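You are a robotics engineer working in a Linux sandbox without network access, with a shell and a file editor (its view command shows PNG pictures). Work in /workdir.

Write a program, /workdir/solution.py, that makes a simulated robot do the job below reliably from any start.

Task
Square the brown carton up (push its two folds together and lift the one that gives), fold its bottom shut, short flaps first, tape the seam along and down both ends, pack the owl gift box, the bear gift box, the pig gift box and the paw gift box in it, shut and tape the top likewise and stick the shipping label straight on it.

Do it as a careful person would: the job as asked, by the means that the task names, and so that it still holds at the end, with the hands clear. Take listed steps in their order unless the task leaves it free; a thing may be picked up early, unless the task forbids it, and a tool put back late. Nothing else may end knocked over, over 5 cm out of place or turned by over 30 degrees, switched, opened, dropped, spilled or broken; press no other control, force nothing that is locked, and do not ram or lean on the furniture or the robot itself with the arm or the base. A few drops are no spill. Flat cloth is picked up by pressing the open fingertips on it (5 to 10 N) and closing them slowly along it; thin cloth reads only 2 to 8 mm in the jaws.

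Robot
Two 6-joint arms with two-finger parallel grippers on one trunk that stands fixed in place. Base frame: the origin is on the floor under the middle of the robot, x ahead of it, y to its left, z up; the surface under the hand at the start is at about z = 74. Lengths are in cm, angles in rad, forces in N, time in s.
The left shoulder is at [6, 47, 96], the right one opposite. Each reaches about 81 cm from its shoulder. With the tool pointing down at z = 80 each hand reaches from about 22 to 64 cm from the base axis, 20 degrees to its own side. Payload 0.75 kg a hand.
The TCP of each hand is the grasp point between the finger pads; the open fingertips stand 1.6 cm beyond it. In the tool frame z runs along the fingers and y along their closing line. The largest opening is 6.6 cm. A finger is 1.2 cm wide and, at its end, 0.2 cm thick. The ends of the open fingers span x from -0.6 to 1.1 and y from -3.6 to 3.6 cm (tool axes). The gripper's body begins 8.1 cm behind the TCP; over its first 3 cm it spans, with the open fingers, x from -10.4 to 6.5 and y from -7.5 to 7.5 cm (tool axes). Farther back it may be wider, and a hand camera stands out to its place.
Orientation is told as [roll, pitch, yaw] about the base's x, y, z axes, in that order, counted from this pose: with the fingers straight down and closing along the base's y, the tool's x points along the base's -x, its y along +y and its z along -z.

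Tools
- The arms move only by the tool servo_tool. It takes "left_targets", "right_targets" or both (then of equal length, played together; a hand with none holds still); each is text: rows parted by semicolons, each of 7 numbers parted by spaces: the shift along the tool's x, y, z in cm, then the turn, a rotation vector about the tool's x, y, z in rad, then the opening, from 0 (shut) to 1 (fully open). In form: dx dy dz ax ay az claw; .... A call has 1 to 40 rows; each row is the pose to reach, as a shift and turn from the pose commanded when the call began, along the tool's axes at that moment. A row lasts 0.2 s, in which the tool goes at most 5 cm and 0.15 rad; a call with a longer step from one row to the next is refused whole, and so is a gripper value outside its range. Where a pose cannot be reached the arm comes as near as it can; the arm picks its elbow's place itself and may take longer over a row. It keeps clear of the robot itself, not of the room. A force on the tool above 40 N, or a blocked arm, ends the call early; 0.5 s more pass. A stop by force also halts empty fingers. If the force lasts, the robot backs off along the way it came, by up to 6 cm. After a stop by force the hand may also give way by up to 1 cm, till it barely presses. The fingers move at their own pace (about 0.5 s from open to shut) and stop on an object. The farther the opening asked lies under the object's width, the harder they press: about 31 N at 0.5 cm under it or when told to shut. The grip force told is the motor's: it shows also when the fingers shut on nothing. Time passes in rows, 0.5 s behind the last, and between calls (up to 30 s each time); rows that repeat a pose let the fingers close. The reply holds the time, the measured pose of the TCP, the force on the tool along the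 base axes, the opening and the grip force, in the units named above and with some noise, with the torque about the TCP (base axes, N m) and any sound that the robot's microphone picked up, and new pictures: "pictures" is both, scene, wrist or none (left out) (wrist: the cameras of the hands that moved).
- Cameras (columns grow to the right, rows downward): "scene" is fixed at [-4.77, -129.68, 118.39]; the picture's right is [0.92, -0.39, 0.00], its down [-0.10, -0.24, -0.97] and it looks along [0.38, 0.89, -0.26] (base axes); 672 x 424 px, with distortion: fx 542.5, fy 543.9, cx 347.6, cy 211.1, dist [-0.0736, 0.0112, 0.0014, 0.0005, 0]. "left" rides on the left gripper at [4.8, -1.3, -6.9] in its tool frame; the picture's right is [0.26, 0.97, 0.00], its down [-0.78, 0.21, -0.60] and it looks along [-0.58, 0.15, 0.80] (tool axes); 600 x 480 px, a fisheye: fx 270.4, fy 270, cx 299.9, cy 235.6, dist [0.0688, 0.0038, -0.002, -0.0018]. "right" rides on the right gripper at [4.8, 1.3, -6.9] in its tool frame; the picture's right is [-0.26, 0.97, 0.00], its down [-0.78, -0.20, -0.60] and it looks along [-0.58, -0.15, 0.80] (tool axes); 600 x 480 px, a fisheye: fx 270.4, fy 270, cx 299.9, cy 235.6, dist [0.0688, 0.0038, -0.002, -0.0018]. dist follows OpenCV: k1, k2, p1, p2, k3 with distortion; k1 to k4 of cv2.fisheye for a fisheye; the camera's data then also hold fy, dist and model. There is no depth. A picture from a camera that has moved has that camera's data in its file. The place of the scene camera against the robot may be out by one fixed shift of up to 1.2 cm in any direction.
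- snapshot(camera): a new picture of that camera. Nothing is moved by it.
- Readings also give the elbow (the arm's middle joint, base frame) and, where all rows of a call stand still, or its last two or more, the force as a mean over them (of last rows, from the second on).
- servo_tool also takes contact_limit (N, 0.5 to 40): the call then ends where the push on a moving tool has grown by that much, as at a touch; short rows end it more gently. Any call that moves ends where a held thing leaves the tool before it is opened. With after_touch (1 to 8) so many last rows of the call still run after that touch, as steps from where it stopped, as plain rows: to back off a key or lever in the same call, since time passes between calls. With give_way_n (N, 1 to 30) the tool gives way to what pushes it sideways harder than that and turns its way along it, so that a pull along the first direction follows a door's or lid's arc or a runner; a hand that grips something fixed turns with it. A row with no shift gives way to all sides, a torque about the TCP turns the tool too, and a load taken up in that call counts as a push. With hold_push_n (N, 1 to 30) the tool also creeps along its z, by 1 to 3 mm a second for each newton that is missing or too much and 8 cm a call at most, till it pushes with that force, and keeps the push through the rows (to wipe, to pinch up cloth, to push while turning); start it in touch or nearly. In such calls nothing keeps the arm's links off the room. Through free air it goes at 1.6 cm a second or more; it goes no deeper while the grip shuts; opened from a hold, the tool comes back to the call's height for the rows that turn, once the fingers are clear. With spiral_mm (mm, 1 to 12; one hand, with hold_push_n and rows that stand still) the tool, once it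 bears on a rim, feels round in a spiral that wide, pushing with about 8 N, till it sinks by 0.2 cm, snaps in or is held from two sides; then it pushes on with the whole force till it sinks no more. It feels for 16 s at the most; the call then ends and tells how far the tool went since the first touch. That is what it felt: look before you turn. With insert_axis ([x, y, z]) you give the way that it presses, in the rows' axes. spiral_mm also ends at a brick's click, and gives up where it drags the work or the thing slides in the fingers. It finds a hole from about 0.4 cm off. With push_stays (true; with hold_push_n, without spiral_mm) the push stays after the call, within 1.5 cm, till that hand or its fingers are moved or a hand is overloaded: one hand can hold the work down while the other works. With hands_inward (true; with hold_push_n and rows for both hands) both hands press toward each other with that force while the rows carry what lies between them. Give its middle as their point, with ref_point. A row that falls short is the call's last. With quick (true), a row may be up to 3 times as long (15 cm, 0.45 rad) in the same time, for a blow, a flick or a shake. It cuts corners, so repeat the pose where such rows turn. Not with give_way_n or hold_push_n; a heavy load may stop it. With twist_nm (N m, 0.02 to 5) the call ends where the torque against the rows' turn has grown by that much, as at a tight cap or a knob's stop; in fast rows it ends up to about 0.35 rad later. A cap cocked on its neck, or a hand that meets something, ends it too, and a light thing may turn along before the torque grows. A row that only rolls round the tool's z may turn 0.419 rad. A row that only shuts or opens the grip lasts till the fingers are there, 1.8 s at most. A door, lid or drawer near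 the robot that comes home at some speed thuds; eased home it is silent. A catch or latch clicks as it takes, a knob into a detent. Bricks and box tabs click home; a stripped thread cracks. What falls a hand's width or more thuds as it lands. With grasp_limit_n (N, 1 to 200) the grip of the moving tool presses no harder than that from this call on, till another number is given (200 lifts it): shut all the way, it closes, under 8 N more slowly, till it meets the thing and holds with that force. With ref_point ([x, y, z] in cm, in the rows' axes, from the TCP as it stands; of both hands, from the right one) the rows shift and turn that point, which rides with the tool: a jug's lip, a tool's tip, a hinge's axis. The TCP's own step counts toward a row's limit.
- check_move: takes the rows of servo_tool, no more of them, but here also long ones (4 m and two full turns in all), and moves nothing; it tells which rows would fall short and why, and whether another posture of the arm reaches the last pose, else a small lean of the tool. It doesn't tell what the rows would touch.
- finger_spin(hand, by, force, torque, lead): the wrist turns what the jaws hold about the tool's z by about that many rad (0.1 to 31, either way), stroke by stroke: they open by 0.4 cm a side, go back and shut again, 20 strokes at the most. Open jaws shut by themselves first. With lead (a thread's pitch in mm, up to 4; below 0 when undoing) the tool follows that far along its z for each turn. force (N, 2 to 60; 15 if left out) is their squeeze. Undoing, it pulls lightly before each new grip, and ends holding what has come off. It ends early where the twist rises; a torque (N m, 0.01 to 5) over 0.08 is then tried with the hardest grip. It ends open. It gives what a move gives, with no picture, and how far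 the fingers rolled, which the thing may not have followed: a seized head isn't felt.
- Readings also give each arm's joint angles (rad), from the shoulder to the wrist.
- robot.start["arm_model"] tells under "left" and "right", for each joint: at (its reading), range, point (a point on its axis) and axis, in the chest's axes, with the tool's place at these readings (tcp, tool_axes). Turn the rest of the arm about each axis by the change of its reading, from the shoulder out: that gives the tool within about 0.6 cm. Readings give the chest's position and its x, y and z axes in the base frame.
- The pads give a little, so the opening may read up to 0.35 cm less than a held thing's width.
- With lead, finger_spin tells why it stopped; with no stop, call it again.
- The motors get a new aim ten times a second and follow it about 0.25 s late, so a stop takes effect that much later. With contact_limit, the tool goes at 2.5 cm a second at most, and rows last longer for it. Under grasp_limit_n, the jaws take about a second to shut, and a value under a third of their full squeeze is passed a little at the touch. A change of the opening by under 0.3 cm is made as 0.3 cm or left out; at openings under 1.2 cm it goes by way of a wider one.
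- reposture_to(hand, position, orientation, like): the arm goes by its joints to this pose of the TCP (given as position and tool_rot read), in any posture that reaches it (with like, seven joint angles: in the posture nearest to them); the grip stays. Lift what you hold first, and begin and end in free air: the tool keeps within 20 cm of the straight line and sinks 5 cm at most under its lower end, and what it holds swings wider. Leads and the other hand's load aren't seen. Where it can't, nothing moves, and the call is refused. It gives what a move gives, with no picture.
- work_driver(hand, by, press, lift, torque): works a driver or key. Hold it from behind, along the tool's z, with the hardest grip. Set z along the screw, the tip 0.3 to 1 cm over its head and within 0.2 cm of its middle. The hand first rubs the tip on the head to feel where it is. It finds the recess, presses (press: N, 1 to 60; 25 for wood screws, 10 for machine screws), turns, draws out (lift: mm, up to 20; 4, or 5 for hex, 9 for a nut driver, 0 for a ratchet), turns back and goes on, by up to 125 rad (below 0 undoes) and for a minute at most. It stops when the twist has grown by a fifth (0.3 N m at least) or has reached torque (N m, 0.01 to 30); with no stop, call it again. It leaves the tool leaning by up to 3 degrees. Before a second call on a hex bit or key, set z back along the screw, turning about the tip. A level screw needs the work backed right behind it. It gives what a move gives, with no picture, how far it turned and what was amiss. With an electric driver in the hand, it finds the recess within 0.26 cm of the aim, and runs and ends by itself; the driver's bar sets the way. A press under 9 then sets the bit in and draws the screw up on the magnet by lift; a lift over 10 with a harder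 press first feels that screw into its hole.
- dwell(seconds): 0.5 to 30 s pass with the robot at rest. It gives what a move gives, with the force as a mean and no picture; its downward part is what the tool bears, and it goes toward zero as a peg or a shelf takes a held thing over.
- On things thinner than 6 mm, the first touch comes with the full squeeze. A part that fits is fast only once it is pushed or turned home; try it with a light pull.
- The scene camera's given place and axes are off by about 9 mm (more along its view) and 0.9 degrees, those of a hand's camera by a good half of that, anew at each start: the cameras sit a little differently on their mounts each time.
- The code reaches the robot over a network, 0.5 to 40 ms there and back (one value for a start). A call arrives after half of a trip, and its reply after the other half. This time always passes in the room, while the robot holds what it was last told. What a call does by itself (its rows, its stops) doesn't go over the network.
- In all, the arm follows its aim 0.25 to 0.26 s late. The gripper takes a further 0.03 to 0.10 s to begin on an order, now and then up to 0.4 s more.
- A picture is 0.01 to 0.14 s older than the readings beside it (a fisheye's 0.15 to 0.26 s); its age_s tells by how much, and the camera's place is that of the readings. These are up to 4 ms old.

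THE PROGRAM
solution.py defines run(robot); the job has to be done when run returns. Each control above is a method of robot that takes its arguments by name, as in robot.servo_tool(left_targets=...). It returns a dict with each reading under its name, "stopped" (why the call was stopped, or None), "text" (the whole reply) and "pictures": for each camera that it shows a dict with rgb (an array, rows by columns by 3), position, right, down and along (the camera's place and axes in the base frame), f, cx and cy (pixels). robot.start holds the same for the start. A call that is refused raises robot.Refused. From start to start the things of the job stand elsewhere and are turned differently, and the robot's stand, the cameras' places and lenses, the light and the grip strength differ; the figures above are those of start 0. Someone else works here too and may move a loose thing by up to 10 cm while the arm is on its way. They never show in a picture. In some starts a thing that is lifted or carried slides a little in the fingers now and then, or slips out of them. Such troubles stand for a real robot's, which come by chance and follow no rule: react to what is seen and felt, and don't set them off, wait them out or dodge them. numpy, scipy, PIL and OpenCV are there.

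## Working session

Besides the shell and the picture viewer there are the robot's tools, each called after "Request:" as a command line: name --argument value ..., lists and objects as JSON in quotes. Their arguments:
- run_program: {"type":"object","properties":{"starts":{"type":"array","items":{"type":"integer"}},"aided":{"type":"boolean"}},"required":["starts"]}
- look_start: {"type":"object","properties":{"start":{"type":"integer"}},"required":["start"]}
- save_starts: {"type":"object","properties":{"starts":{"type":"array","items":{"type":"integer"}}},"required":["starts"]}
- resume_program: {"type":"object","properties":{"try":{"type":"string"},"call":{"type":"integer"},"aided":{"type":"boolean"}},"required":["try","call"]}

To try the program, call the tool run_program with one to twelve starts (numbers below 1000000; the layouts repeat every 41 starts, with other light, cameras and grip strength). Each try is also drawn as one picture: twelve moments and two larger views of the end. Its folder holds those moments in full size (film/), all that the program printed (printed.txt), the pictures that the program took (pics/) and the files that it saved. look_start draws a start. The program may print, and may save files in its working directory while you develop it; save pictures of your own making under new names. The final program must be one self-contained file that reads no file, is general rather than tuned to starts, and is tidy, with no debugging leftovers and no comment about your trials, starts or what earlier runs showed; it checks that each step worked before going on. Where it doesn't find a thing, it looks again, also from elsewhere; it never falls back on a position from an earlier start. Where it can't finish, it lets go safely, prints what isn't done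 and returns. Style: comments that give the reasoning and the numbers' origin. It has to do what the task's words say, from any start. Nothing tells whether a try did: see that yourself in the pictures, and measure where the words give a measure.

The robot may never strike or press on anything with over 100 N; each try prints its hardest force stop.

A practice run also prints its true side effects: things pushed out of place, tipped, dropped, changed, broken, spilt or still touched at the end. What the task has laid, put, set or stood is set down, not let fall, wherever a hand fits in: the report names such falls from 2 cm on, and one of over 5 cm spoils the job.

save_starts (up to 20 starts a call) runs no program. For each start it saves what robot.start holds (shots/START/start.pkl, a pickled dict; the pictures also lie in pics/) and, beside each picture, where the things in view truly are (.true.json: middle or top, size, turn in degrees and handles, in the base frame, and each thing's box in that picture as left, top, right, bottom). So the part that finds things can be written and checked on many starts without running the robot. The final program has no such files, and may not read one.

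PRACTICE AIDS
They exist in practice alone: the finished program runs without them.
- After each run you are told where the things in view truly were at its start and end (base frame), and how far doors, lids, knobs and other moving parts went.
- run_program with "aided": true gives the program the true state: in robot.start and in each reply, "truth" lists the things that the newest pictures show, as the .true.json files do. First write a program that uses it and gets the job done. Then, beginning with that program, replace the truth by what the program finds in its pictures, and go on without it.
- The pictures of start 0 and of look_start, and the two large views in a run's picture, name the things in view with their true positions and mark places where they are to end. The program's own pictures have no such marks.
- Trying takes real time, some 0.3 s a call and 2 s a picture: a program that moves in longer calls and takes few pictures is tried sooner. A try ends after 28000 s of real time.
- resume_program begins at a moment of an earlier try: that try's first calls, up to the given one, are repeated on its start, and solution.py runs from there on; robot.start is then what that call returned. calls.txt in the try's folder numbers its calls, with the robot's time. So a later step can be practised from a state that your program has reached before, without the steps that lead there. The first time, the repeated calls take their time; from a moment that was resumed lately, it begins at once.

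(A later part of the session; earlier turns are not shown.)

```bash
cd /workdir && cat p/80_job.py
```

```text
# ==== The job =====================================================================================

GIFT_SQUEEZE = 10  # holds a gift box, and doesn't dent it
DRAG = -9 * Z  # more than the joints' friction can take away
PAT = -6 * Z  # sticks the label, and hardly bends the flap under it
HOLD_DOWN = -18 * Z  # flattens both long flaps, and keeps the carton from sliding under the gun


# What a hand holds, how wide the fingers stand on it, and how it is put down safely.
Held = namedtuple('Held', 'name thing width put_down')


class Job:
    def __init__(self, robot):
        self.scene = Scene()
        self.things, self.rig = self.scene.things, Rig(robot, self.scene)
        self.eyes = Eyes(self.rig)
        self.folding = self.taping = self.packing = self.packer = self.needed = self.gun_home = None
        self.higher = 0.06  # the fingertips come to rest that much too low
        self.unsure = ()  # flaps that may stand anyhow if the step breaks off
        self.held, self.troubles = {}, (Trouble, robot.Refused)

    @property
    def carton(self):
        return self.things['carton']

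    @carton.setter
    def carton(self, carton):
        self.things['carton'] = carton

    def reach(self, name, plans, *claws, alone=True):
        """Takes the hands to the starts of their plans and looks again from there, since a thing
        may be moved while they are on their way. Returns the plans, put right by that look, or
        none if it was."""
        before, sides = self.things[name].pose, [plan.side for plan in plans]
        if least_room(plans) < -1.5:
            if alone:  # it may have been seen wrongly
                self.eyes.find(name, sides[0])
            raise Trouble(f'there is no room for the hands at the {name}')
        self.rig.rest(*(side for side in SIDES if alone and side not in sides))
        for plan, claw in sorted(zip(plans, claws), key=lambda pair: self.rig.rests(pair[0].side)):
            self.rig.travel(plan.side, plan.path[0], claw)
        if not self.eyes.glance(name, *sides, 'scene'):
            self.eyes.find(name, sides[0])
        elif near(before, self.things[name].pose, 1.5, 6):
            return [plan._replace(path=self.things[name].pose @ inv(before) @ plan.path) for plan in plans]
        return []

    def approach(self, name, planner, *claws, alone=True):
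        """Plans and reaches until the thing is found where it was planned for."""
        for _ in range(3):
            plans = planner(self.things[name])
            if plans := self.reach(name, [plans] if isinstance(plans, Plan) else plans, *claws, alone=alone):
                return plans
        raise Trouble(f'the {name} is not where it seemed to be')

    def carry(self, side, name, put_down):
        hand, thing = self.rig.hands[side], self.things.pop(name)
        hand.hold(thing, inv(thing.pose) @ hand.now)
        self.held[side] = Held(name, thing, hand.width, partial(put_down, side))

    def see_load(self, side, *cameras):
        name, thing, width, _ = self.held[side]
        grip = self.eyes.grip_on(side, name, thing, side, *cameras)
        expect(self.rig.hands[side].width > width / 2, f'the {name} has slipped out')
        return grip

    def release(self, side, claw, thing=None):
        hand, held = self.rig.hands[side], self.held.pop(side)
        self.things[held.name] = thing or held.thing.but(pose=hand.now @ inv(hand.load.grip))
        hand.load = Load()
        self.rig.grip(side, claw)

    def lower(self, side):
        """Sets the load down on the table under the hand."""
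        hand = self.rig.hands[side]
        bulk = moved(hand.now, hand.load.bulk)
        self.rig.move({side: [at(z=TABLE - (bulk[:, 2] - 0.6 * bulk[:, 3]).min()) @ hand.now]}, 5)
        self.release(side, 0.6)
        self.rig.back_off(side)

    # ---- Making room

    def lay_out(self):
        """Chooses where each step is done as if the gift boxes weren't there."""
        self.eyes.survey()
        clear = self.scene.without(*GIFT_SIZES)
        self.taping, plans = choose_taping_spot(clear)
        self.folding, folding = choose_folding_spot(clear, self.taping)
        squaring, opening = choose_squaring_spot(clear, self.carton, self.folding)
        for self.packer in SIDES:  # the left hand is nearer to the boxes, the right one to the carton
            self.packing, packing = choose_packing_spot(clear, self.taping, self.packer)
            if least_room(packing[:len(GIFT_SIZES)]) > 0.3:
                break
        cartons = (self.taping, self.folding, self.packing.but(pose=self.packing.pose @ at(2)), self.packing,
                   Flat(squaring.pose @ at(0, 7)))
        bulk = np.vstack([plan.swept.reshape(-1, 5) for plan in plans + folding + opening + packing]
                         + [moved(carton.pose, carton.bulk) for carton in cartons])
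        self.needed = bulk[bulk[:, 2] - bulk[:, 3] < TABLE + 7]

    def in_the_way(self, name):
        gift = self.things[name]
        later = self.scene.without(carton=self.packing)
        return (gap_between(moved(gift.pose, gift.bulk), self.needed) < 2
                or plan_take_gift(later, name, self.packer).cost > 1.5)

    def make_room(self):
        """A box that the packing hand can't take is first passed to it by the other one."""
        ways = list(itertools.product(SLOTS, SIDES))
        while ways := [way for way in ways if self.in_the_way(way[0])]:
            name, side = min(ways, key=lambda way: (
                plan_take_gift(self.scene, *way).cost + 3 * (way[1] != self.packer)))
            self.take_gift(name, side)
            self.park_gift(side)
            ways = [way for way in ways if way not in ((name, side), (name, OTHER[self.packer]))]

    def take_gift(self, name, side, carton=None):
        rig, hand = self.rig, self.rig.hands[side]
        plan, = self.approach(name, lambda _: plan_take_gift(self.scene, name, side, carton), 1.0)
        before = self.things[name].pose
        rig.glide({side: plan.path[1:2]})
        expect(self.eyes.glance(name, side) and near(before, self.things[name].pose, 1.5, 10),
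               f'the {name} box is not under the hand')
        goal = self.things[name].pose @ inv(before) @ plan.path[2]
        rig.move({side: [goal @ at(z=-4), goal]}, 4, contact_limit=12)
        expect(hand.miss[2] < self.things[name].half[2] - 0.5, f'a finger met the {name} box')
        expect(4.3 < rig.grip(side, 0, GIFT_SQUEEZE) < 5.9, f'the {name} box is not in the fingers')
        self.carry(side, name, self.park_gift)
        rig.move({side: plan_lift(self.scene, hand).path})

    def park_gift(self, side):
        rig, gift = self.rig, self.held[side].thing
        scene = self.scene.without(later=self.packing) if side == self.packer else self.scene
        plan = plan_park_gift(scene, gift, side, rig.hands[side].load.grip, self.needed, self.packer)
        spot = plan.path[-1] @ inv(rig.hands[side].load.grip)
        rig.travel(side, plan.path[0])
        grip = self.see_load(side)
        rig.move({side: at(z=vec(2, -0.2)) @ spot @ grip}, 5)
        self.release(side, 1.0, gift.but(pose=spot))
        rig.glide({side: [spot @ grip @ at(z=-8)]})

    # ---- Squaring up

    def drag(self, chooser):
        """The carton doesn't follow exactly, so its goal is chosen anew after each stroke."""
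        rig, claw = self.rig, float(isinstance(self.carton, Carton))

        def stroke(side, path, *_):
            sunk = rig.press(side, path[1], DRAG) @ inv(path[1])
            way = place(path[-2]) - place(path[1])
            pull = DRAG + 0.4 * norm(DRAG) * way / max(norm(way), 4)  # against the table's friction
            return side, [*(Push(sunk @ pose, pull) for pose in path[1:-1]), Push(sunk @ path[-2], DRAG), *path[-2:]]

        for _ in range(6):
            strokes = plan_drag(self.scene, self.carton, chooser()[0])
            if not strokes:
                return
            if plans := self.reach('carton', strokes[0], claw, claw):
                rig.move(dict(itertools.starmap(stroke, plans)), 5)
                self.carton = self.carton.but(pose=plans[0].path[-1] @ inv(plans[0].path[0]) @ self.carton.pose)
                self.eyes.find('carton', RIGHT, 30, 80)

    def touch_table(self, side, pose):
        """How much higher than thought the fingertips meet the table, starting from this pose."""
        self.rig.glide({side: [at(z=1.5) @ pose]}, 5)
        expect(self.rig.move({side: [at(z=-2.5) @ pose]}, 2, contact_limit=5), 'the table is not felt')
        return self.rig.hands[side].now[2, 3] - pose[2, 3]

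    def raise_walls(self):
        """The left fingertips stand on the table as a stop. The right ones push the other fold
        toward them and lift it, then lead it round, pressing toward its crease to stay on it.

        The push opens the carton only if it meets the fold within about 0.15 cm of its middle. The
        way in which a try fails tells whether the next must be higher or lower. A fold that has
        risen already can't be met so exactly, and is caught between half open fingers.
        """
        rig, fork = self.rig, isinstance(self.carton, Carton)
        left, right = self.approach('carton', lambda carton: plan_square(self.scene, *flattened(carton)),
                                    0, 0.45 * fork)
        flat, risen = flattened(self.carton)
        turn = flat.pose[:3, :3]
        stop = at(z=self.touch_table(LEFT, left.path[1])) @ left.path[2]
        raised_by = at(*turn @ (0, 2, 0.5)) if fork else at(z=self.touch_table(RIGHT, right.path[1]) + self.higher)
        beside, fold = raised_by @ right.path[2:4]
        for _ in range(2):  # each time trims the hand to the height
            rig.glide({RIGHT: [at(z=1) @ beside, beside, blend(beside, fold, 0.4)]}, 4)
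        rig.move({LEFT: [stop, Push(stop, -8 * Z)], RIGHT: [fold]}, 3)

        def spoke(angle):
            return turn @ (0, cos(angle), -sin(angle))

        def pushes(angle, less=0):
            squeeze = np.interp(angle, (10, 30, 80, 110, OVERBEND), (hardest_squeeze(flat), 9, 7, 7, 3)) - less
            diagonal = WIDTH * spoke(angle) + LENGTH * spoke(0)
            force = squeeze * diagonal / norm(diagonal) + np.interp(angle, (10, 80), (0, 8)) * spoke(angle)
            return (Push(stop, -0.5 * squeeze * spoke(0) - 8 * Z),
                    Push(at(*2 * WIDTH * (spoke(risen) - spoke(angle))) @ fold, force))

        def squeeze_along(angles, less=0, stay=0):
            """Tells how far apart the folds are then."""
            angles = np.maximum(angles, risen)
            rig.move(dict(zip(SIDES, zip(*(pushes(angle, less) for angle in angles)))), 3, stay)
            if rig.right.miss @ spoke(angles[-1]) > 1.8:
                self.higher -= 0.15
                raise Trouble('the fingertips slipped over the fold')
            return apart(rig.left.now, rig.right.now)[0]

        # At 30 degrees the folds are 1.3 cm nearer to each other, unless the carton only tilts.
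        shut = squeeze_along((risen, 5), stay=8) - 0.6
        if squeeze_along((14, 22, 30)) > shut and not fork:
            self.higher += 0.15
            squeeze_along((22, 14, 7, risen), 3)
            raise Trouble('the carton does not open')
        squeeze_along(range(40, 81, 10))
        self.carton = raised(Flat(flat.pose @ at(0, 1)), 90)
        rig.move({LEFT: [stop, *left.path[3:]]})
        rig.move({RIGHT: [pushes(angle)[1] for angle in np.linspace(90, OVERBEND, 5)]}, 4)
        rig.wait(15)
        rig.move({RIGHT: [Push(pose, force * share) for share, (_, (pose, force)) in
                          zip((0.6, 0.4, 0.3, 0.2, 0), map(pushes, (125, 115, 105, 95, 85)))]}, 3)
        rig.glide({RIGHT: [at(*turn @ (0, -4, 4)) @ rig.right.aim]})

    def see_walls(self):
        """How far the short walls have risen."""
        flat, _ = flattened(self.carton)
        shapes = [flat, *(raised(flat, angle) for angle in (20, 40, 60, 80))]
        flat, risen = flattened(self.eyes.find('carton', RIGHT, 30, 60, shapes))
        if risen < 10:
            self.carton = flat
        return risen

    def square_up(self):
        for enough in (83, 83, 78, 78):  # folding the flaps draws the last few degrees straight
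            if self.see_walls() > enough:
                return
            if isinstance(self.carton, Flat):
                self.drag(lambda: choose_squaring_spot(self.scene, self.carton, self.folding))
            self.raise_walls()
        raise Trouble('the carton does not stay square')

    def stand_up(self):
        rig, goal = self.rig, self.carton.put_at(self.packing if self.carton.floored else self.folding)
        if self.carton.upright:
            return
        plan, = self.approach('carton', lambda tube: plan_stand(self.scene, tube, goal), 0.9)
        rig.move({RIGHT: plan.path[1:2]}, 5)
        self.pinch(RIGHT)
        rig.move({RIGHT: plan.path[2:-1]})
        self.release(RIGHT, 0.6, goal)
        rig.glide({RIGHT: plan.path[-1:]})

    def pinch(self, side):
        if not 0.1 < self.rig.grip(side, 0) < 0.7:
            self.rig.grip(side, 0.6)
            raise Trouble('the flap is not in the fingers')
        self.carry(side, 'carton', self.lower)

    # ---- Folding

    def slide(self, side, goal, leaving=None):
        """`leaving` is the way out for the other hand, if that is still at the carton."""
        rig, beside = self.rig, self.rig.hands[OTHER[side]].bulk() if leaving else NOTHING
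        plan, = self.approach('carton', lambda carton: plan_slide(self.scene, carton, goal, side, beside),
                              0.6, alone=not leaving)
        rig.move({side: plan.path[1:2]}, 6)
        self.pinch(side)
        if leaving:
            rig.glide(leaving)
        rig.move({side: plan.path[2:-1]}, 6)
        self.release(side, 0.6)
        rig.glide({side: plan.path[-1:]})

    def lead_to(self, goal, within=1.5):
        for _ in range(4):
            carton = self.eyes.find('carton', LEFT)
            goal = carton.put_at(goal)
            if near(carton.pose, goal.pose, within, 3.3 * within):
                return
            self.slide(RIGHT, goal)
        raise Trouble('the carton does not get to its place')

    def bend(self, pair, angle, seconds, rest):
        """Holds a pair of flaps at an angle until their creases have set, to come to `rest`."""
        plans = self.approach('carton', lambda carton: plan_bend(self.scene, carton, pair, angle), 0, 0)
        ways = {}
        for plan in plans:
            steps = np.diff(place(plan.path), axis=0)
            pushes = np.clip(1.35 * np.arange(-1, len(steps) - 1), 0, 4) / np.maximum(norm(steps), 0.1)
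            ways[plan.side] = list(map(Push, plan.path[1:], steps * pushes[:, None]))
        self.unsure = pair
        self.rig.move(ways, 5)
        expect(all(norm(hand.miss) < 2 for hand in self.rig.hands.values()), 'a flap is jammed')
        self.rig.wait(seconds)
        self.rig.glide({plan.side: plan.path[::-1] for plan in plans})
        before, self.carton = self.carton, self.carton.with_flaps(pair, rest)
        missed = [before, *(before.with_flaps([flap], rest) for flap in pair)] if angle > 0 else []
        self.eyes.find('carton', LEFT, or_else=missed)
        self.unsure = ()
        return self.carton.flaps[list(pair)].mean()

    def splay(self, pair, rest):
        if self.carton.flaps[list(pair)].max() > rest / 2:
            self.bend(pair, SPLAY[rest], 10, rest)

    def fold_short(self):
        """The long flaps jam on short ones that stand more than about 6 degrees open."""
        self.lead_to(self.folding)
        self.splay(LONG, EASED)
        for more in (0, 6, 12):
            if self.bend(SHORT, SHORT_FOLD + more, 25, 90) > 85:
                return
        raise Trouble('the short flaps spring open')

    def fold_long(self):
        self.lead_to(self.taping)
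        expect(self.bend(LONG, LONG_FOLD, 20, 53) > 42, 'the long flaps spring open')

    # ---- Taping

    def right_gun(self):
        """A gun that has slipped out may lie anyhow."""
        rig = self.rig
        for _ in range(6):
            gun = self.eyes.find('gun', RIGHT, 32, 70, self.things['gun'].fallen())
            if gun.upright and plan_take_gun(self.scene, gun).room > 0:
                return
            plan, = self.approach('gun', lambda gun: plan_right_gun(self.scene, gun, self.gun_home), 0.9)
            rig.move({RIGHT: plan.path[1:2]}, 6)
            if rig.grip(RIGHT, 0) > 1.4:
                rig.move({RIGHT: plan.path[2:-1]}, 6)
            rig.grip(RIGHT, 1.0)
            self.things['gun'] = Gun(rig.right.now @ inv(plan.path[1]) @ self.things['gun'].pose).fallen()[0]
            rig.glide({RIGHT: [rig.right.aim @ inv(plan.path[-2]) @ plan.path[-1]]})

    def take_gun(self):
        rig = self.rig
        if self.gun_home:
            self.right_gun()
        expect(self.eyes.find('gun', RIGHT, 24, 80).upright, 'the gun does not lie on its proper side')
        plan, = self.approach('gun', partial(plan_take_gun, self.scene), 0.8)
        rig.move({RIGHT: plan.path[1:]}, 6)
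        expect(1.4 < rig.grip(RIGHT, 0) < 2.6, 'the handle is not in the fingers')
        self.gun_home = self.gun_home or self.things['gun']
        self.carry(RIGHT, 'gun', partial(self.put_gun_back, inv(self.things['gun'].pose) @ rig.right.now))
        rig.move({RIGHT: [at(z=8) @ rig.right.aim]})

    def put_gun_back(self, first_grip, side):
        """Nose first; then the handle is lowered, and swivels back in the fingers."""
        def way(grip):
            share, nose = np.linspace(1, 0, 7), at(24.3, 0, -Gun.HEIGHT)
            swivel = max(to_steps(first_grip @ inv(grip))[4], 0)
            return self.gun_home.pose @ nose @ ry(share * swivel) @ inv(nose) @ blend(first_grip, grip, share)

        rig, hand = self.rig, self.rig.hands[side]
        rig.travel(side, at(z=5) @ way(hand.load.grip)[0])
        rig.move({side: way(self.see_load(side, 'scene'))}, 6)
        self.release(side, 0.8, self.gun_home)
        self.gun_home = None
        rig.glide({side: [at(z=13) @ hand.aim]})

    def return_gun(self):
        if self.gun_home and RIGHT not in self.held:
            self.take_gun()
        if self.gun_home:
            self.held[RIGHT].put_down()

    def tape(self):
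        rig = self.rig
        self.take_gun()
        holds = plan_hold(self.scene, self.carton)
        rig.travel(LEFT, holds[0].path[0], 1.0)
        expect(self.eyes.glance('carton', LEFT, 'scene'), 'the carton is not seen')
        holds = plan_hold(self.scene, self.carton)
        rig.move({LEFT: holds[0].path[:1]})
        rig.press(LEFT, holds[0].path[1], HOLD_DOWN, 1.2)
        self.carton, self.unsure = self.carton.with_flaps(range(4), 90), LONG
        self.eyes.glance('carton', LEFT, 'scene')
        frame = self.carton.pose
        rig.travel(RIGHT, frame @ gun_at(*TAPE_START[0, :3]) @ self.see_load(RIGHT, 'scene'))
        grip = self.see_load(RIGHT, 'scene')

        def roll(keys, speed=3):
            """The left hand pushes back, so that the carton doesn't slide."""
            along = np.outer(keys[:, 3], frame[:3, 0])
            rig.move({LEFT: [Push(rig.left.aim, HOLD_DOWN - 0.6 * force) for force in along],
                      RIGHT: list(map(Push, frame @ gun_at(*keys.T[:3]) @ grip, along + keys[:, 4:] * Z))}, speed)

        roll(TAPE_START, 4)
        roll(TAPE_UP[:2], 1)  # slowly, until the tape has taken hold
        roll(TAPE_UP[2:])
        rig.move({LEFT: [rig.left.aim, at(z=5) @ rig.left.aim]})
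        rig.left.claw = 0
        rig.move({LEFT: holds[1].path[:1]})
        rig.press(LEFT, holds[1].path[1], HOLD_DOWN)
        roll(TAPE_ON)
        rig.heard = ''
        for key in TAPE_CUT:
            if 'snap' not in rig.heard:
                roll(key[None], 4)
        roll(TAPE_OFF, 8)
        rig.glide({LEFT: [rig.left.aim, holds[1].path[0]]})
        rig.rest(LEFT)
        self.unsure = ()
        self.attempt('put the gun back', self.return_gun)
        stuck = (self.eyes.sees_tape(RIGHT, -1) + self.eyes.sees_tape(LEFT, 1)) / 2
        self.unsure = () if stuck > 0.6 else LONG
        expect(stuck == 1, 'the tape has not stuck all along')

    # ---- Turning over and packing

    def turn_over(self):
        """A long flap that the carton stands on locks the short ones if it leans in by only 2
        degrees. So the left hand sways the carton on them while the right finger creeps in."""
        rig = self.rig
        if self.carton.floored:  # it slipped out on the way
            return self.stand_up()
        left, right = self.approach('carton', lambda carton: [
            plan_steady(self.scene, carton), plan_turn_over(self.scene, carton, self.packing)], 0, 0.45)
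        along, across = self.carton.pose[:3, :2].T
        pinned = rig.press(LEFT, left.path[1], -12 * Z)
        rig.glide({RIGHT: right.path[1:2]})
        rig.move({LEFT: [Push(at(*y * across) @ pinned, -12 * Z) for y in (0, *(-0.6, 0.6) * 6, 0)],
                  RIGHT: [*blend(*right.path[1:3], np.linspace(0.15, 0.7, 13)), Push(right.path[2], 5 * along)]}, 1.3)
        self.pinch(RIGHT)
        rig.move({RIGHT: right.path[2:3], LEFT: [pinned, left.path[0]]})
        rig.rest(LEFT)
        rig.move({RIGHT: right.path[3:-2]})
        self.release(RIGHT, 0.45, self.packing.with_flaps(SHORT + LONG, 0))
        # The inner finger is wedged between two flaps by now, and would take the carton along.
        self.slide(LEFT, self.packing, leaving={RIGHT: right.path[-2:]})

    def open_top(self):
        self.lead_to(self.packing)
        for pair in (LONG, SHORT):
            self.splay(pair, SPLAYED[pair[0]])

    def pack(self, name):
        rig, side, hand = self.rig, self.packer, self.rig.hands[self.packer]
        self.lead_to(self.packing, 3)
        self.take_gift(name, side, self.carton)
        for _ in range(2):
            rig.travel(side, plan_pack(self.scene, self.carton, name, side, hand.load.grip).path[0])
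            self.see_load(side)
            # The box hides much of the carton, so this look only tells whether that was moved.
            before = self.carton
            if self.eyes.glance('carton', side, 'scene') and near(before.pose, self.carton.pose, 1.2, 5):
                self.carton = before
        plan = plan_pack(self.scene, self.carton, name, side, hand.load.grip)
        expect(plan.room > -0.5, f'the hand does not get into the carton with the {name} box')
        rig.move({side: [*plan.path[:-1], at(z=-0.2) @ plan.path[-1]]}, 5)
        goal = self.carton.pose @ at(*slot(name)) @ rz(plan.choice.turn)
        self.release(side, min((hand.width + 1) / JAW, 1), self.held[side].thing.but(pose=goal))
        rig.glide({side: plan.path[-2::-1]}, 6)
        if not self.eyes.glance(name, side):
            self.eyes.find(name, side, 24, 85)
        expect(apart(self.things[name].pose, goal)[0] < 1.5, f'the {name} box is not in its place')
        del self.things[name]

    # ---- The label

    def take_label(self):
        """It is too thin to be felt in the fingers, so a look at the feeder has to tell."""
        rig = self.rig
        self.eyes.find('feeder', LEFT, 20)
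        self.drag(lambda: choose_labelling_spot(self.scene, self.carton))
        plan, = self.approach('feeder', partial(plan_take_label, self.scene), 0.5)
        rig.glide({LEFT: plan.path[1:2]}, 6)
        rig.move({LEFT: plan.path[2:3]}, 3)
        rig.grip(LEFT, 0)
        rig.move({LEFT: plan.path[3:]}, 4)
        expect(not self.eyes.sees_paint('feeder', LEFT), 'the label has stayed on the feeder')
        rig.left.hold(Label, label_grip(plan.choice))

    def lay_label(self):
        """The right fingertips pin the label down, since its glue clings to the left ones."""
        rig, eyes = self.rig, self.eyes
        plan = plan_lay_label(self.scene, self.carton, rig.left.load.grip)
        rig.travel(LEFT, plan.path[0])
        eyes.aim(RIGHT, Label(rig.left.now @ inv(rig.left.load.grip)).middle, 24, 70)
        grip = eyes.grip_on(LEFT, 'label', Label(None), RIGHT)
        eyes.glance('carton', RIGHT, 'scene')
        plan = plan_lay_label(self.scene, self.carton, grip)
        label = Label(label_spot(self.carton, plan.choice))
        rig.travel(LEFT, plan.path[0])
        rig.move({LEFT: plan.path[1:2]}, 3)
        pin = plan_pat(self.scene, label, [(0, 0)], plan.swept[1])
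        rig.travel(RIGHT, pin.path[0], 0)
        rig.press(RIGHT, pin.path[1], PAT)
        self.things['label'], rig.left.load = label, Load()
        rig.grip(LEFT, 0.2)
        rig.glide({LEFT: plan.path[2:]}, 4)
        rig.glide({RIGHT: [rig.right.aim, pin.path[0]]})

    def pat_label(self):
        rig, spots = self.rig, lattice((-4.2, 0, 4.2), (-2.4, 2.4))
        plan, = self.approach('label', lambda label: plan_pat(self.scene, label, spots), 0)
        sunk = rig.press(RIGHT, plan.path[1], PAT) @ inv(plan.path[1])
        pats = [key for spot in sunk @ plan.path[1:]
                for key in (at(z=1.5) @ spot, spot, Push(spot, PAT), spot, at(z=1.5) @ spot)]
        rig.glide({RIGHT: [*pats[3:], at(z=6) @ pats[-1]]}, 5)
        self.eyes.find('label', RIGHT, 24, 80)
        self.eyes.glance('carton', RIGHT, 'scene')
        lies = inv(self.carton.pose) @ self.things['label'].pose
        corners = np.abs(apply(lies, Label.outline[:, 0]))[:, :2]
        expect(abs(wrap(yaw(lies), 180)) < 8 and (corners < (LENGTH + BOARD, WIDTH + BOARD)).all(),
               'the label does not lie straight on the top')

    # ---- All of it

    def steps(self):
        def closing(end):
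            return [(f'fold the short {end} flaps', self.fold_short),
                    (f'fold the long {end} flaps', self.fold_long), (f'tape the {end}', self.tape)]

        return [('find the things and lay the work out', self.lay_out),
                ('make room', self.make_room), ('square the carton up', self.square_up),
                ('stand it up', self.stand_up), *closing('bottom'), ('turn it over', self.turn_over),
                ('open its top', self.open_top),
                *((f'pack the {name} gift box', partial(self.pack, name)) for name in SLOTS),
                *closing('top'), ('take the label', self.take_label),
                ('lay the label on', self.lay_label), ('press the label down', self.pat_label),
                ('put the gun back', self.return_gun)]

    def let_go(self):
        """Takes the hands out of a step that went wrong, puts down what they hold, and looks at
        what the step may have left in disorder."""
        rig, fallen = self.rig, {}
        rig.wait(1.5)
        for side in (RIGHT, LEFT):
            held, hand = self.held.get(side), rig.hands[side]
            if held and hand.width < held.width / 2:
                shapes = held.thing.but(pose=hand.now @ inv(hand.load.grip)).fallen()
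                fallen[held.name] = side, 34, 75, shapes[1:]
                self.release(side, 1.0, shapes[0])
            if side not in self.held or held.name != 'carton':
                with suppress(*self.troubles):
                    rig.back_off(side)
        for held in list(self.held.values()):
            held.put_down()
        for name, search in fallen.items():
            self.eyes.find(name, *search)
        if self.unsure:
            self.eyes.find('carton', LEFT, or_else=[self.carton.with_flaps(self.unsure, angles)
                                                    for angles in lattice(*[(-40, -10, 20, 55, 90)] * 2)])
        self.unsure = ()

    def attempt(self, title, step):
        for _ in range(6):
            try:
                step()
                return True
            except self.troubles as trouble:
                print(f'Could not {title}: {trouble}')
            with suppress(*self.troubles):
                self.let_go()
            if self.held:
                break
        return False


def run(robot):
    job = Job(robot)
    steps = job.steps()
    while steps and job.attempt(*steps[0]):
        del steps[0]
    if not job.held:
        job.attempt('take the hands away', partial(job.rig.rest, *SIDES))
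    print('Not done: ' + '; '.join(title for title, _ in steps) if steps else 'Done.')
```

View /workdir/runs/108_start75/film.png

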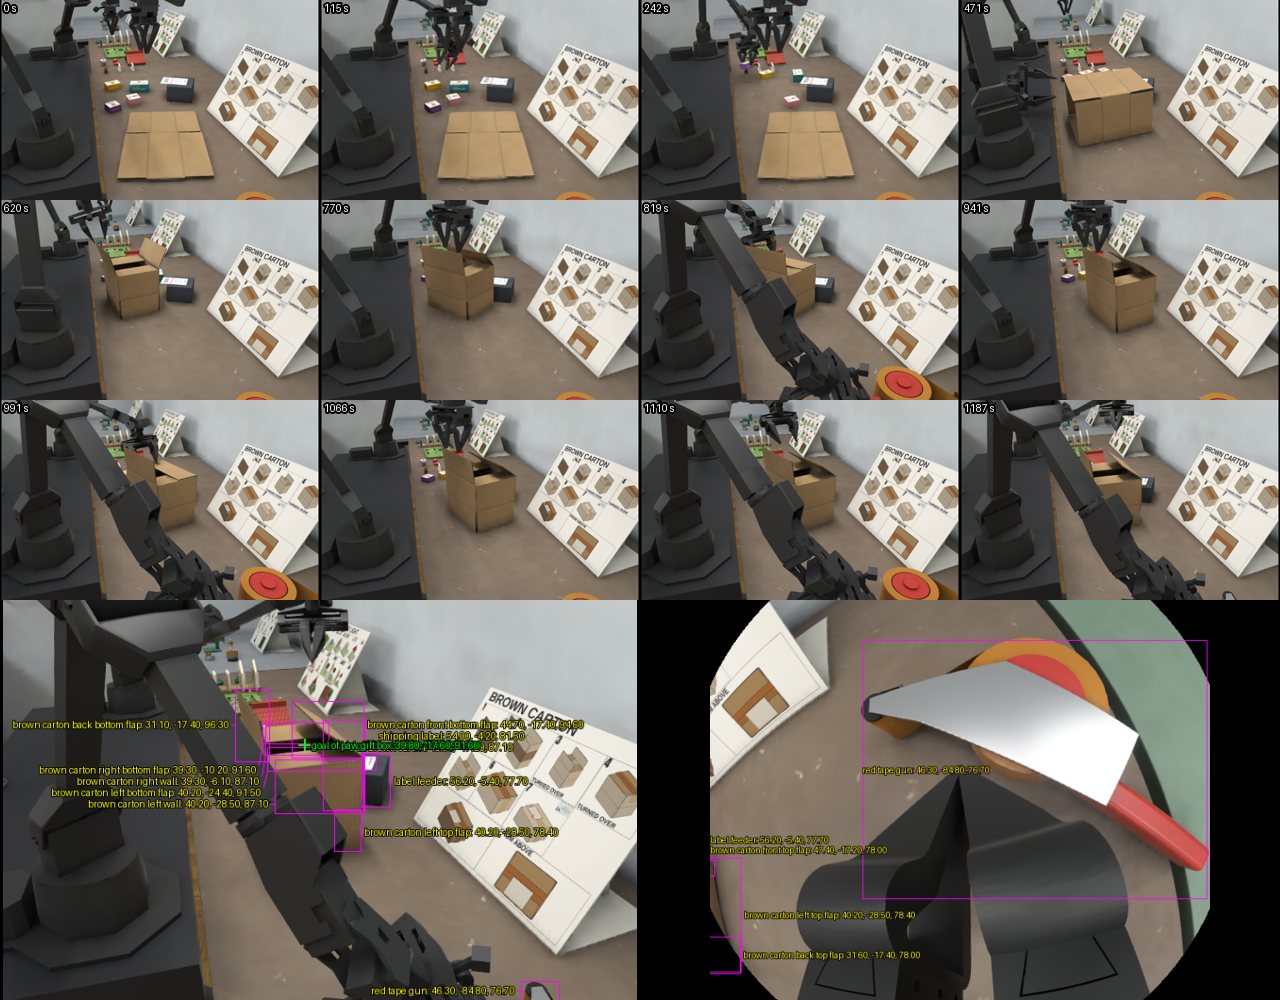

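```bash
cd /workdir && cat p/60_eyes.py
```

```text
# ---- Finding things

# The bounds of each thing's colour less the table's, measured under many lights.
WHITE = (-0.26, 0.0, 0.3), (0.02, 0.22, 9)
PAINTS = {'carton': ((-0.1, -0.9, -1.5), (0.45, -0.09, 1)), 'gun': ((0.42, -0.2, -2), (9, 0.3, 1)),
          'feeder': WHITE, 'label': WHITE,
          'owl': ((-9, 0.0, -2), (-0.27, 0.22, 1)), 'bear': ((-0.2, -9, -1), (0.16, -0.29, 1)),
          'pig': ((0.05, 0.07, -0.6), (0.36, 0.2, 1)), 'paw': ((-0.08, 0.22, -1.2), (0.3, 9, 1))}

# How far off a thing may be: shifts and turns, and for a carton also its skew and its four flaps.
ON_TABLE = vec(1.2, 1.2, 0.03, 0.1, 0.1, 6)
ASKEW = vec(1.2, 1.2, 1, 2.5, 2.5, 6)  # as it seems before the robot is calibrated
STANDING = vec(1.2, 1.2, 0.15, 0.7, 0.7, 5, 3, 12, 12, 12, 12)
LYING = vec(1.5, 2.5, 0.3, 0.2, 0.2, 6, 8, 3, 3, 3, 3)
IN_HAND = vec(0.4, 0.15, 0.4, 1.5, 7, 1.5)
# How far off the robot may be: a camera on its mount, each joint's zero and the arm's foot; and
# what the joints' play adds to that in any one picture.
MOUNT = {'scene': vec(0.7, 0.7, 1.1, 0.7, 0.7, 0.7), **dict.fromkeys(SIDES, vec(0.3, 0.3, 0.4, 0.4, 0.4, 0.4))}
FAULTS = vec(1.2, 1.2, 1.2, 3, 2, 2, 0.6, 0.6, 0.6)
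PLAY = {'scene': vec(0.15, 0.15, 0.15, 0.06, 0.06, 0.06), **dict.fromkeys(SIDES, vec(0.15, 0.15, 0.15, 0.3, 0.3, 0.3))}

Guess = namedtuple('Guess', 'merit thing')  # a merit of 1 is what a right guess usually has


def best_of(*guesses):
    return max(guesses, key=lambda guess: guess.merit)


def shown(view, mask, thing, poses, scale=1.0):
    """For each pose, the share of the thing's painted parts that lies on the mask. What can't be
    seen counts a third."""
    points = np.vstack([apply(part.pose, part.half * lattice(
        *(np.linspace(-0.8, 0.8, int(1.2 + np.sqrt(1.5 * h))) for h in part.half))) for part in thing.painted])
    points = points.mean(0) + scale * (points - points.mean(0))
    return view.sample(np.where(view.clear, mask - 1 / 3, 0), view.project(apply(poses, points))).mean(-1) + 1 / 3


def expected(thing):
    """The thing as it should be, and how far from that it may be."""
    if not isinstance(thing, Carton):
        return thing, ON_TABLE if thing.upright else ASKEW
    if not thing.upright:
        return thing, LYING
    thing = thing.put_at(thing)
    if thing.flaps[list(LONG)].min() > 80:
        return thing.with_flaps(SHORT + LONG, 90), np.r_[STANDING[:7], np.ones(4)]
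    return thing, STANDING


def around(thing, distance, angle):
    x, y, _ = thing.middle[:, None] + np.arange(-distance, distance + 1)
    return x, y, np.arange(-angle, angle + 1, 10)


def colour_matches(view, mask, thing, xs, ys, turns):
    """Poses near patches of the thing's colour, and how well each matches: a patch should fill
    the thing's shape, but not the shape enlarged."""
    middle = thing.middle
    spots = lattice(xs, ys, [middle[2]])
    spots = spots[view.sample(ndimage.maximum_filter(mask, 15), view.project(spots)) > 0.5]
    poses = (at(*spots.T)[:, None] @ rz(turns) @ at(*-middle) @ thing.pose).reshape(-1, 4, 4)
    return poses, np.concatenate([2 * shown(view, mask, thing, some) - shown(view, mask, thing, some, 1.5)
                                  for some in np.array_split(poses, len(poses) // 9000 + 1)])


def likely_poses(poses, scores):
    """The best few that aren't alike."""
    for _ in range(8):
        if scores.max(initial=0) > 0.5:
            best = poses[scores.argmax()]
            scores[(norm(place(poses) - place(best)) < 5) & (np.abs(wrap(yaw(poses) - yaw(best))) < 19)] = 0
            yield best


class Eyes:
    def __init__(self, rig):
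        self.rig, self.scene = rig, rig.scene
        self.mounts = dict.fromkeys(MOUNT, np.zeros(6))
        self.views, self.casts = [], {}

    def view(self, camera):
        picture = self.rig.robot.snapshot(camera=camera)['pictures'][camera]
        view = View(camera, picture, np.vstack([hand.bulk() for hand in self.rig.hands.values()]))
        view.given, view.reading = view.pose, camera in SIDES and self.rig.hands[camera].reading
        view.pose = self.true_camera(view, {})
        return view

    def true_camera(self, view, changes):
        """Where a picture was taken from, by the calibration with these changes."""
        camera = view.camera
        pose = view.given @ from_steps(self.mounts[camera] + changes.get((camera, 'mount'), 0) + changes.get(view, 0))
        if camera not in SIDES:
            return pose
        faults = self.rig.hands[camera].faults + changes.get((camera, 'faults'), 0)
        return truly(camera, view.reading, faults) @ inv(view.reading) @ pose

    @lru_cache(maxsize=8)
    def mask(self, view, name):
        """The pixels of a thing's colour. A gift box is a white patch with a rim of its own colour;
        that and the label are filled in where they bear print."""
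        def painted(paint):
            return (cv2.inRange(view.colour, *PAINTS[paint] + self.casts[view.camera]) > 0) & view.clear

        own, white = painted(name), painted('label')
        mask = np.float32(own)
        if name not in ('carton', 'gun'):
            patches = ndimage.label(ndimage.binary_closing(own | white, iterations=2))[0]
            sizes, owns, whites = (np.bincount(patches.ravel(), np.ravel(part)) for part in (patches > 0, own, white))
            mask[:] = 0
            for patch in np.flatnonzero((sizes > 100) & (owns > 0.04 * sizes) & (whites > 0.1 * sizes)):
                hull = cv2.convexHull(cv2.findNonZero(np.uint8(patches == patch)))
                inside = cv2.fillConvexPoly(0 * mask, hull, 1)
                wider, rim = cv2.dilate(inside, None, iterations=3) > 0, inside > cv2.erode(inside, None, iterations=3)
                gift = max(GIFT_SIZES, key=lambda paint: painted(paint)[wider].sum())
                if name not in GIFT_SIZES or name == gift and own[rim].mean() > 0.07:
                    mask = np.maximum(mask, inside)
        return cv2.GaussianBlur(mask, (0, 0), 2)

    def tried(self, views, name, thing, doubt, frame=None):
        """How good a guess turns out, by its edges and its colour, and the thing as fitted.

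        Each picture's evidence is kept apart, so that it can be taken anew once the others have
        narrowed the search.
        """
        varied = partial(thing.varied, frame=at(*place(thing.pose)) if frame is None else frame)
        evidence, sight, match = {None: (np.diag(doubt ** -2.0), 0 * doubt)}, {}, {}
        for view in views + views * (len(views) > 1):
            evidence.pop(view, None)
            weight, pull = map(sum, zip(*evidence.values()))
            mean, spread, sight[view], match[view] = fit_outline(
                view, lambda values: (view.pose @ from_steps(values[:6]), varied(values[6:])),
                self.scene.blocks(name), np.r_[np.zeros(6), np.linalg.solve(weight, pull)],
                block_diag(np.diag(PLAY[view.camera] ** 2), inv(weight)), self.rig.random)
            if match[view] > 0.35:
                sure = inv(spread[6:, 6:])
                evidence[view] = sure - weight, sure @ mean[6:] - pull
        thing = varied(np.linalg.solve(*map(sum, zip(*evidence.values()))))
        seen = sum(sight.values())
        agreement = sum(sight[view] * match[view] for view in views) / max(seen, 0.4 + 0.5 * seen)
        colour = max(shown(view, self.mask(view, name), thing, thing.pose) for view in views)
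        return Guess(agreement / thing.CLEAR * min(0.7 + 0.5 * colour, 1), thing)

    def searched(self, view, name, thing, doubt, *grid):
        poses = likely_poses(*colour_matches(view, self.mask(view, name), thing, *grid))
        return best_of(Guess(0, thing), *(self.tried([view], name, thing.but(pose=pose), doubt) for pose in poses))

    def most_backed(self, name, guesses):
        """Two edges in one picture can mislead, so the colours in all the pictures have a say."""
        masks = {view: self.mask(view, name) for view in self.views}
        return max(guesses, key=lambda guess: guess.merit > 0.55 and guess.merit + sum(
            colour_matches(view, mask, guess.thing, *around(guess.thing, 6, 10))[1].max(initial=1 / 3)
            for view, mask in masks.items()) / 2)

    def glance(self, name, *cameras, or_else=(), within=16):
        """Finds a thing anew from where the cameras are, also if someone has moved it. `or_else`
        are other shapes that it may have, such as the one it had before a step."""
        guises = [expected(thing) for thing in (self.scene.things[name], *or_else)]
        self.rig.wait(0.5)  # pictures are up to 0.3 s old
        views = [self.view(camera) for camera in cameras]
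        for view, hand in itertools.product(views, self.rig.hands.values()):
            load = moved(hand.now, hand.load.bulk)
            view.clear &= ~view.covered_by(balls(load[:, :3], load[:, 3] + 0.5))
        guess, *others = (self.tried(views, name, *guise) for guise in guises)
        guess = best_of(guess, *(other._replace(merit=other.merit - 0.06) for other in others))
        for (thing, doubt), view in itertools.product(guises, views):
            if guess.merit < thing.SURE:
                alone = best_of(self.tried([view], name, thing, doubt),
                                self.searched(view, name, thing, doubt, *around(thing, within, thing.PERIOD / 2)))
                guess = best_of(guess, self.tried(views, name, alone.thing, doubt))
                if view is views[0]:  # from the others it may be hidden by something foreign
                    guess = best_of(guess, alone._replace(merit=alone.merit - 0.15))
        if guess.merit > 0.7:
            self.scene.things[name] = guess.thing
        return guess.merit > 0.7

    def aim(self, side, target, distance, slope, azimuth=None):
        plan = plan_look(self.scene, self.rig.hands[side], self.rig.hands[OTHER[side]].bulk(),
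                         target, distance, slope, azimuth)
        if plan.room > 0.5:
            self.rig.travel(side, plan.path[0], 1.0)
        return plan.choice.azimuth

    def find(self, name, side, distance=26, slope=65, or_else=()):
        """Goes to look at a thing; where it isn't found, from farther off and from elsewhere."""
        target = self.scene.things[name].middle
        self.rig.rest(OTHER[side])
        azimuth = None
        for farther, turn in ((0, 50), (8, -100), (12, 50), (16, 0)):
            azimuth = self.aim(side, target, distance + farther, slope, azimuth) + turn
            if self.glance(name, side, 'scene', or_else=or_else, within=18 + farther):
                return self.scene.things[name]
        raise Trouble(f'the {name} is not found')

    def grip_on(self, side, name, thing, *cameras):
        """Sees how a thing sits in the fingers. Returns the hand's pose in the thing's frame."""
        self.rig.wait(0.5)
        hand, views = self.rig.hands[side], [self.view(camera) for camera in cameras]
        pads, guess = hand.now @ inv(PAD), Guess(0.6, thing.but(pose=hand.now @ inv(hand.load.grip)))
        for swivel in (0, -12, 12, -24, 24, -36, 36):
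            if guess.merit < 0.85:
                held = thing.but(pose=pads @ ry(swivel) @ PAD @ inv(hand.load.grip))
                guess = best_of(guess, self.tried(views, name, held, IN_HAND, pads))
        hand.hold(thing, inv(guess.thing.pose) @ hand.now)
        return hand.load.grip

    def sees_paint(self, name, side):
        """Whether a thing's colour is still where it was."""
        self.rig.wait(0.5)
        view, thing = self.view(side), self.scene.things[name]
        return shown(view, self.mask(view, name), thing, thing.pose) > 0.55

    def sees_tape(self, side, end):
        """The taped share of the way from 3 cm down that end well onto the seam. Tape makes the blue
        0.4 to 0.6 weaker than it is 5.5 cm to either side, except farther off, where it glares."""
        pose = self.scene.things['carton'].pose
        self.rig.rest(OTHER[side])
        self.aim(side, place(pose @ at(8 * end)), 24, 45, yaw(pose) + 90 + 90 * end)
        self.glance('carton', side, 'scene')
        line = vec(*((LENGTH + BOARD, 0, z) for z in (-3, -1.5)), *((x, 0, 0) for x in (10, 8, 6)))
        points = line * (end, 1, 1) + np.outer((-1, 1, -5.5, 5.5), Y)[:, None]
        view = self.view(side)
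        pixels = view.project(apply(self.scene.things['carton'].pose, points))
        blue, clear = view.sample(view.colour[..., 1], pixels), view.sample(view.clear, pixels).min(0) > 0.9
        return np.mean((blue[:2].mean(0) < blue[2:].mean(0) - 0.15) | ~clear)

    def survey(self):
        """Finds the things, and calibrates the robot by seeing them from many postures."""
        shapes = {'carton': Flat(at(z=TABLE)), 'gun': Gun(at(z=TABLE + Gun.HEIGHT)),
                  'feeder': Feeder(at(z=TABLE + Feeder.HEIGHT)),
                  **{name: Gift(at(z=TABLE + size[2] / 2), size) for name, size in GIFT_SIZES.items()}}
        self.views = [self.view(camera) for camera in (LEFT, RIGHT, 'scene')]
        looks = map(self.look_down, lattice((40, 52, 30), (36, 18, -2, -26, -55), [TABLE]))
        first = self.views[:2] + list(itertools.islice(looks, 5))
        self.find_casts()
        guesses = {name: [] for name in shapes}
        for count, view in enumerate(itertools.chain(first, looks), 1):
            for name, shape in shapes.items():
                turns = np.arange(0, shape.PERIOD, 10) - shape.PERIOD / 2
                guesses[name].append(self.searched(view, name, shape, ON_TABLE, range(20, 72), range(-85, 45), turns))
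            if count >= len(first):
                best = {name: self.most_backed(name, guesses[name]) for name in shapes}
                missing = [name for name, guess in best.items() if guess.merit < 0.95 - count / 60]
                if not missing:
                    break
        expect(not missing, 'not found: ' + ', '.join(missing))
        self.scene.things.update({name: guess.thing for name, guess in best.items()})
        map_table(self.scene, self.views)
        for side in (RIGHT, LEFT):
            self.rig.rest(OTHER[side])
            for pose in plan_tour(self.scene, side, self.rig.hands[OTHER[side]].bulk(), self.rig.random):
                self.rig.travel(side, pose, 1.0)
                self.still_view(side)
        self.calibrate()
        map_table(self.scene, self.views)

    def look_down(self, spot):
        side = RIGHT if spot[1] < 0 else LEFT
        self.rig.rest(OTHER[side])
        self.aim(side, spot, 40, 80)
        return self.still_view(side)

    def find_casts(self):
        """Each camera's colour cast is told by the table. The carton is the yellowest third of it."""
        ground, seen = lattice(range(30, 60), range(-62, 30), [TABLE]), {}
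        for view in self.views:
            pixels = view.project(ground)
            seen.setdefault(view.camera, []).extend(
                view.sample(view.colour, pixels)[view.sample(view.clear, pixels) > 0.9])
        for camera, colours in seen.items():
            self.casts[camera] = np.median(sorted(colours, key=lambda c: c[1])[len(colours) // 3:], 0)

    def still_view(self, side):
        self.rig.wait(0.5)
        self.views.append(self.view(side))
        return self.views[-1]

    def calibrate(self):
        """Finds each thing in each picture by itself, and then the faults that make all pictures
        agree best. Outlines that stay far off count less and less."""
        things, sights = self.scene.things, {}
        for view, (name, thing) in itertools.product(self.views, things.items()):
            merit, thing = self.searched(view, name, thing, ASKEW, *around(thing, 6, 10))
            if merit > 0.65:
                sights.setdefault(view, {})[name] = Sight(view, view.pose, thing, self.scene.blocks(name))
        doubts = {**dict.fromkeys(things, ON_TABLE * (4, 4, 1, 1, 1, 2)),
                  **{(camera, 'mount'): doubt for camera, doubt in MOUNT.items()},
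                  **{(side, 'faults'): FAULTS for side in SIDES},
                  **{view: PLAY[view.camera] for view in self.views}}
        spreads = np.concatenate(list(doubts.values()))
        index = dict(zip(doubts, np.split(np.arange(len(spreads)), np.cumsum(list(map(len, doubts.values()))))))

        def changes(values):
            return {key: (spreads * values)[i] for key, i in index.items()}

        def fitted(name, changed):
            return things[name].varied(changed[name], at(*place(things[name].pose)))

        def misfits(view, changed):
            pose = self.true_camera(view, changed)
            return np.concatenate([sight.shifts(pose, fitted(name, changed)) for name, sight in sights[view].items()])

        values = 0 * spreads
        for pixels in (60, 20, 8, 4, 3):
            weight, pull = np.eye(len(values)), -values
            for view, seen in sights.items():
                keys = index.keys() & {view, (view.camera, 'mount'), (view.camera, 'faults'), *seen}
                basis = np.eye(len(values))[np.concatenate([index[key] for key in keys])]
                off = misfits(view, changes(values))
                levers = slopes(lambda step: misfits(view, changes(values + step @ basis)), 0 * basis[:, 0]) @ basis
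                trust = np.concatenate([sight.weights for sight in seen.values()]) / (1 + (off / pixels) ** 2) ** 2 / 2
                weight, pull = weight + levers.T * trust @ levers, pull - levers.T * trust @ off
            values = values + np.linalg.solve(weight, pull)
        changed = changes(values)
        things.update({name: fitted(name, changed) for name in things})
        for view in self.views:
            view.pose = self.true_camera(view, changed)
        for camera in MOUNT:
            self.mounts[camera] = self.mounts[camera] + changed[camera, 'mount']
        for side, hand in self.rig.hands.items():
            hand.correct(changed[side, 'faults'])
```

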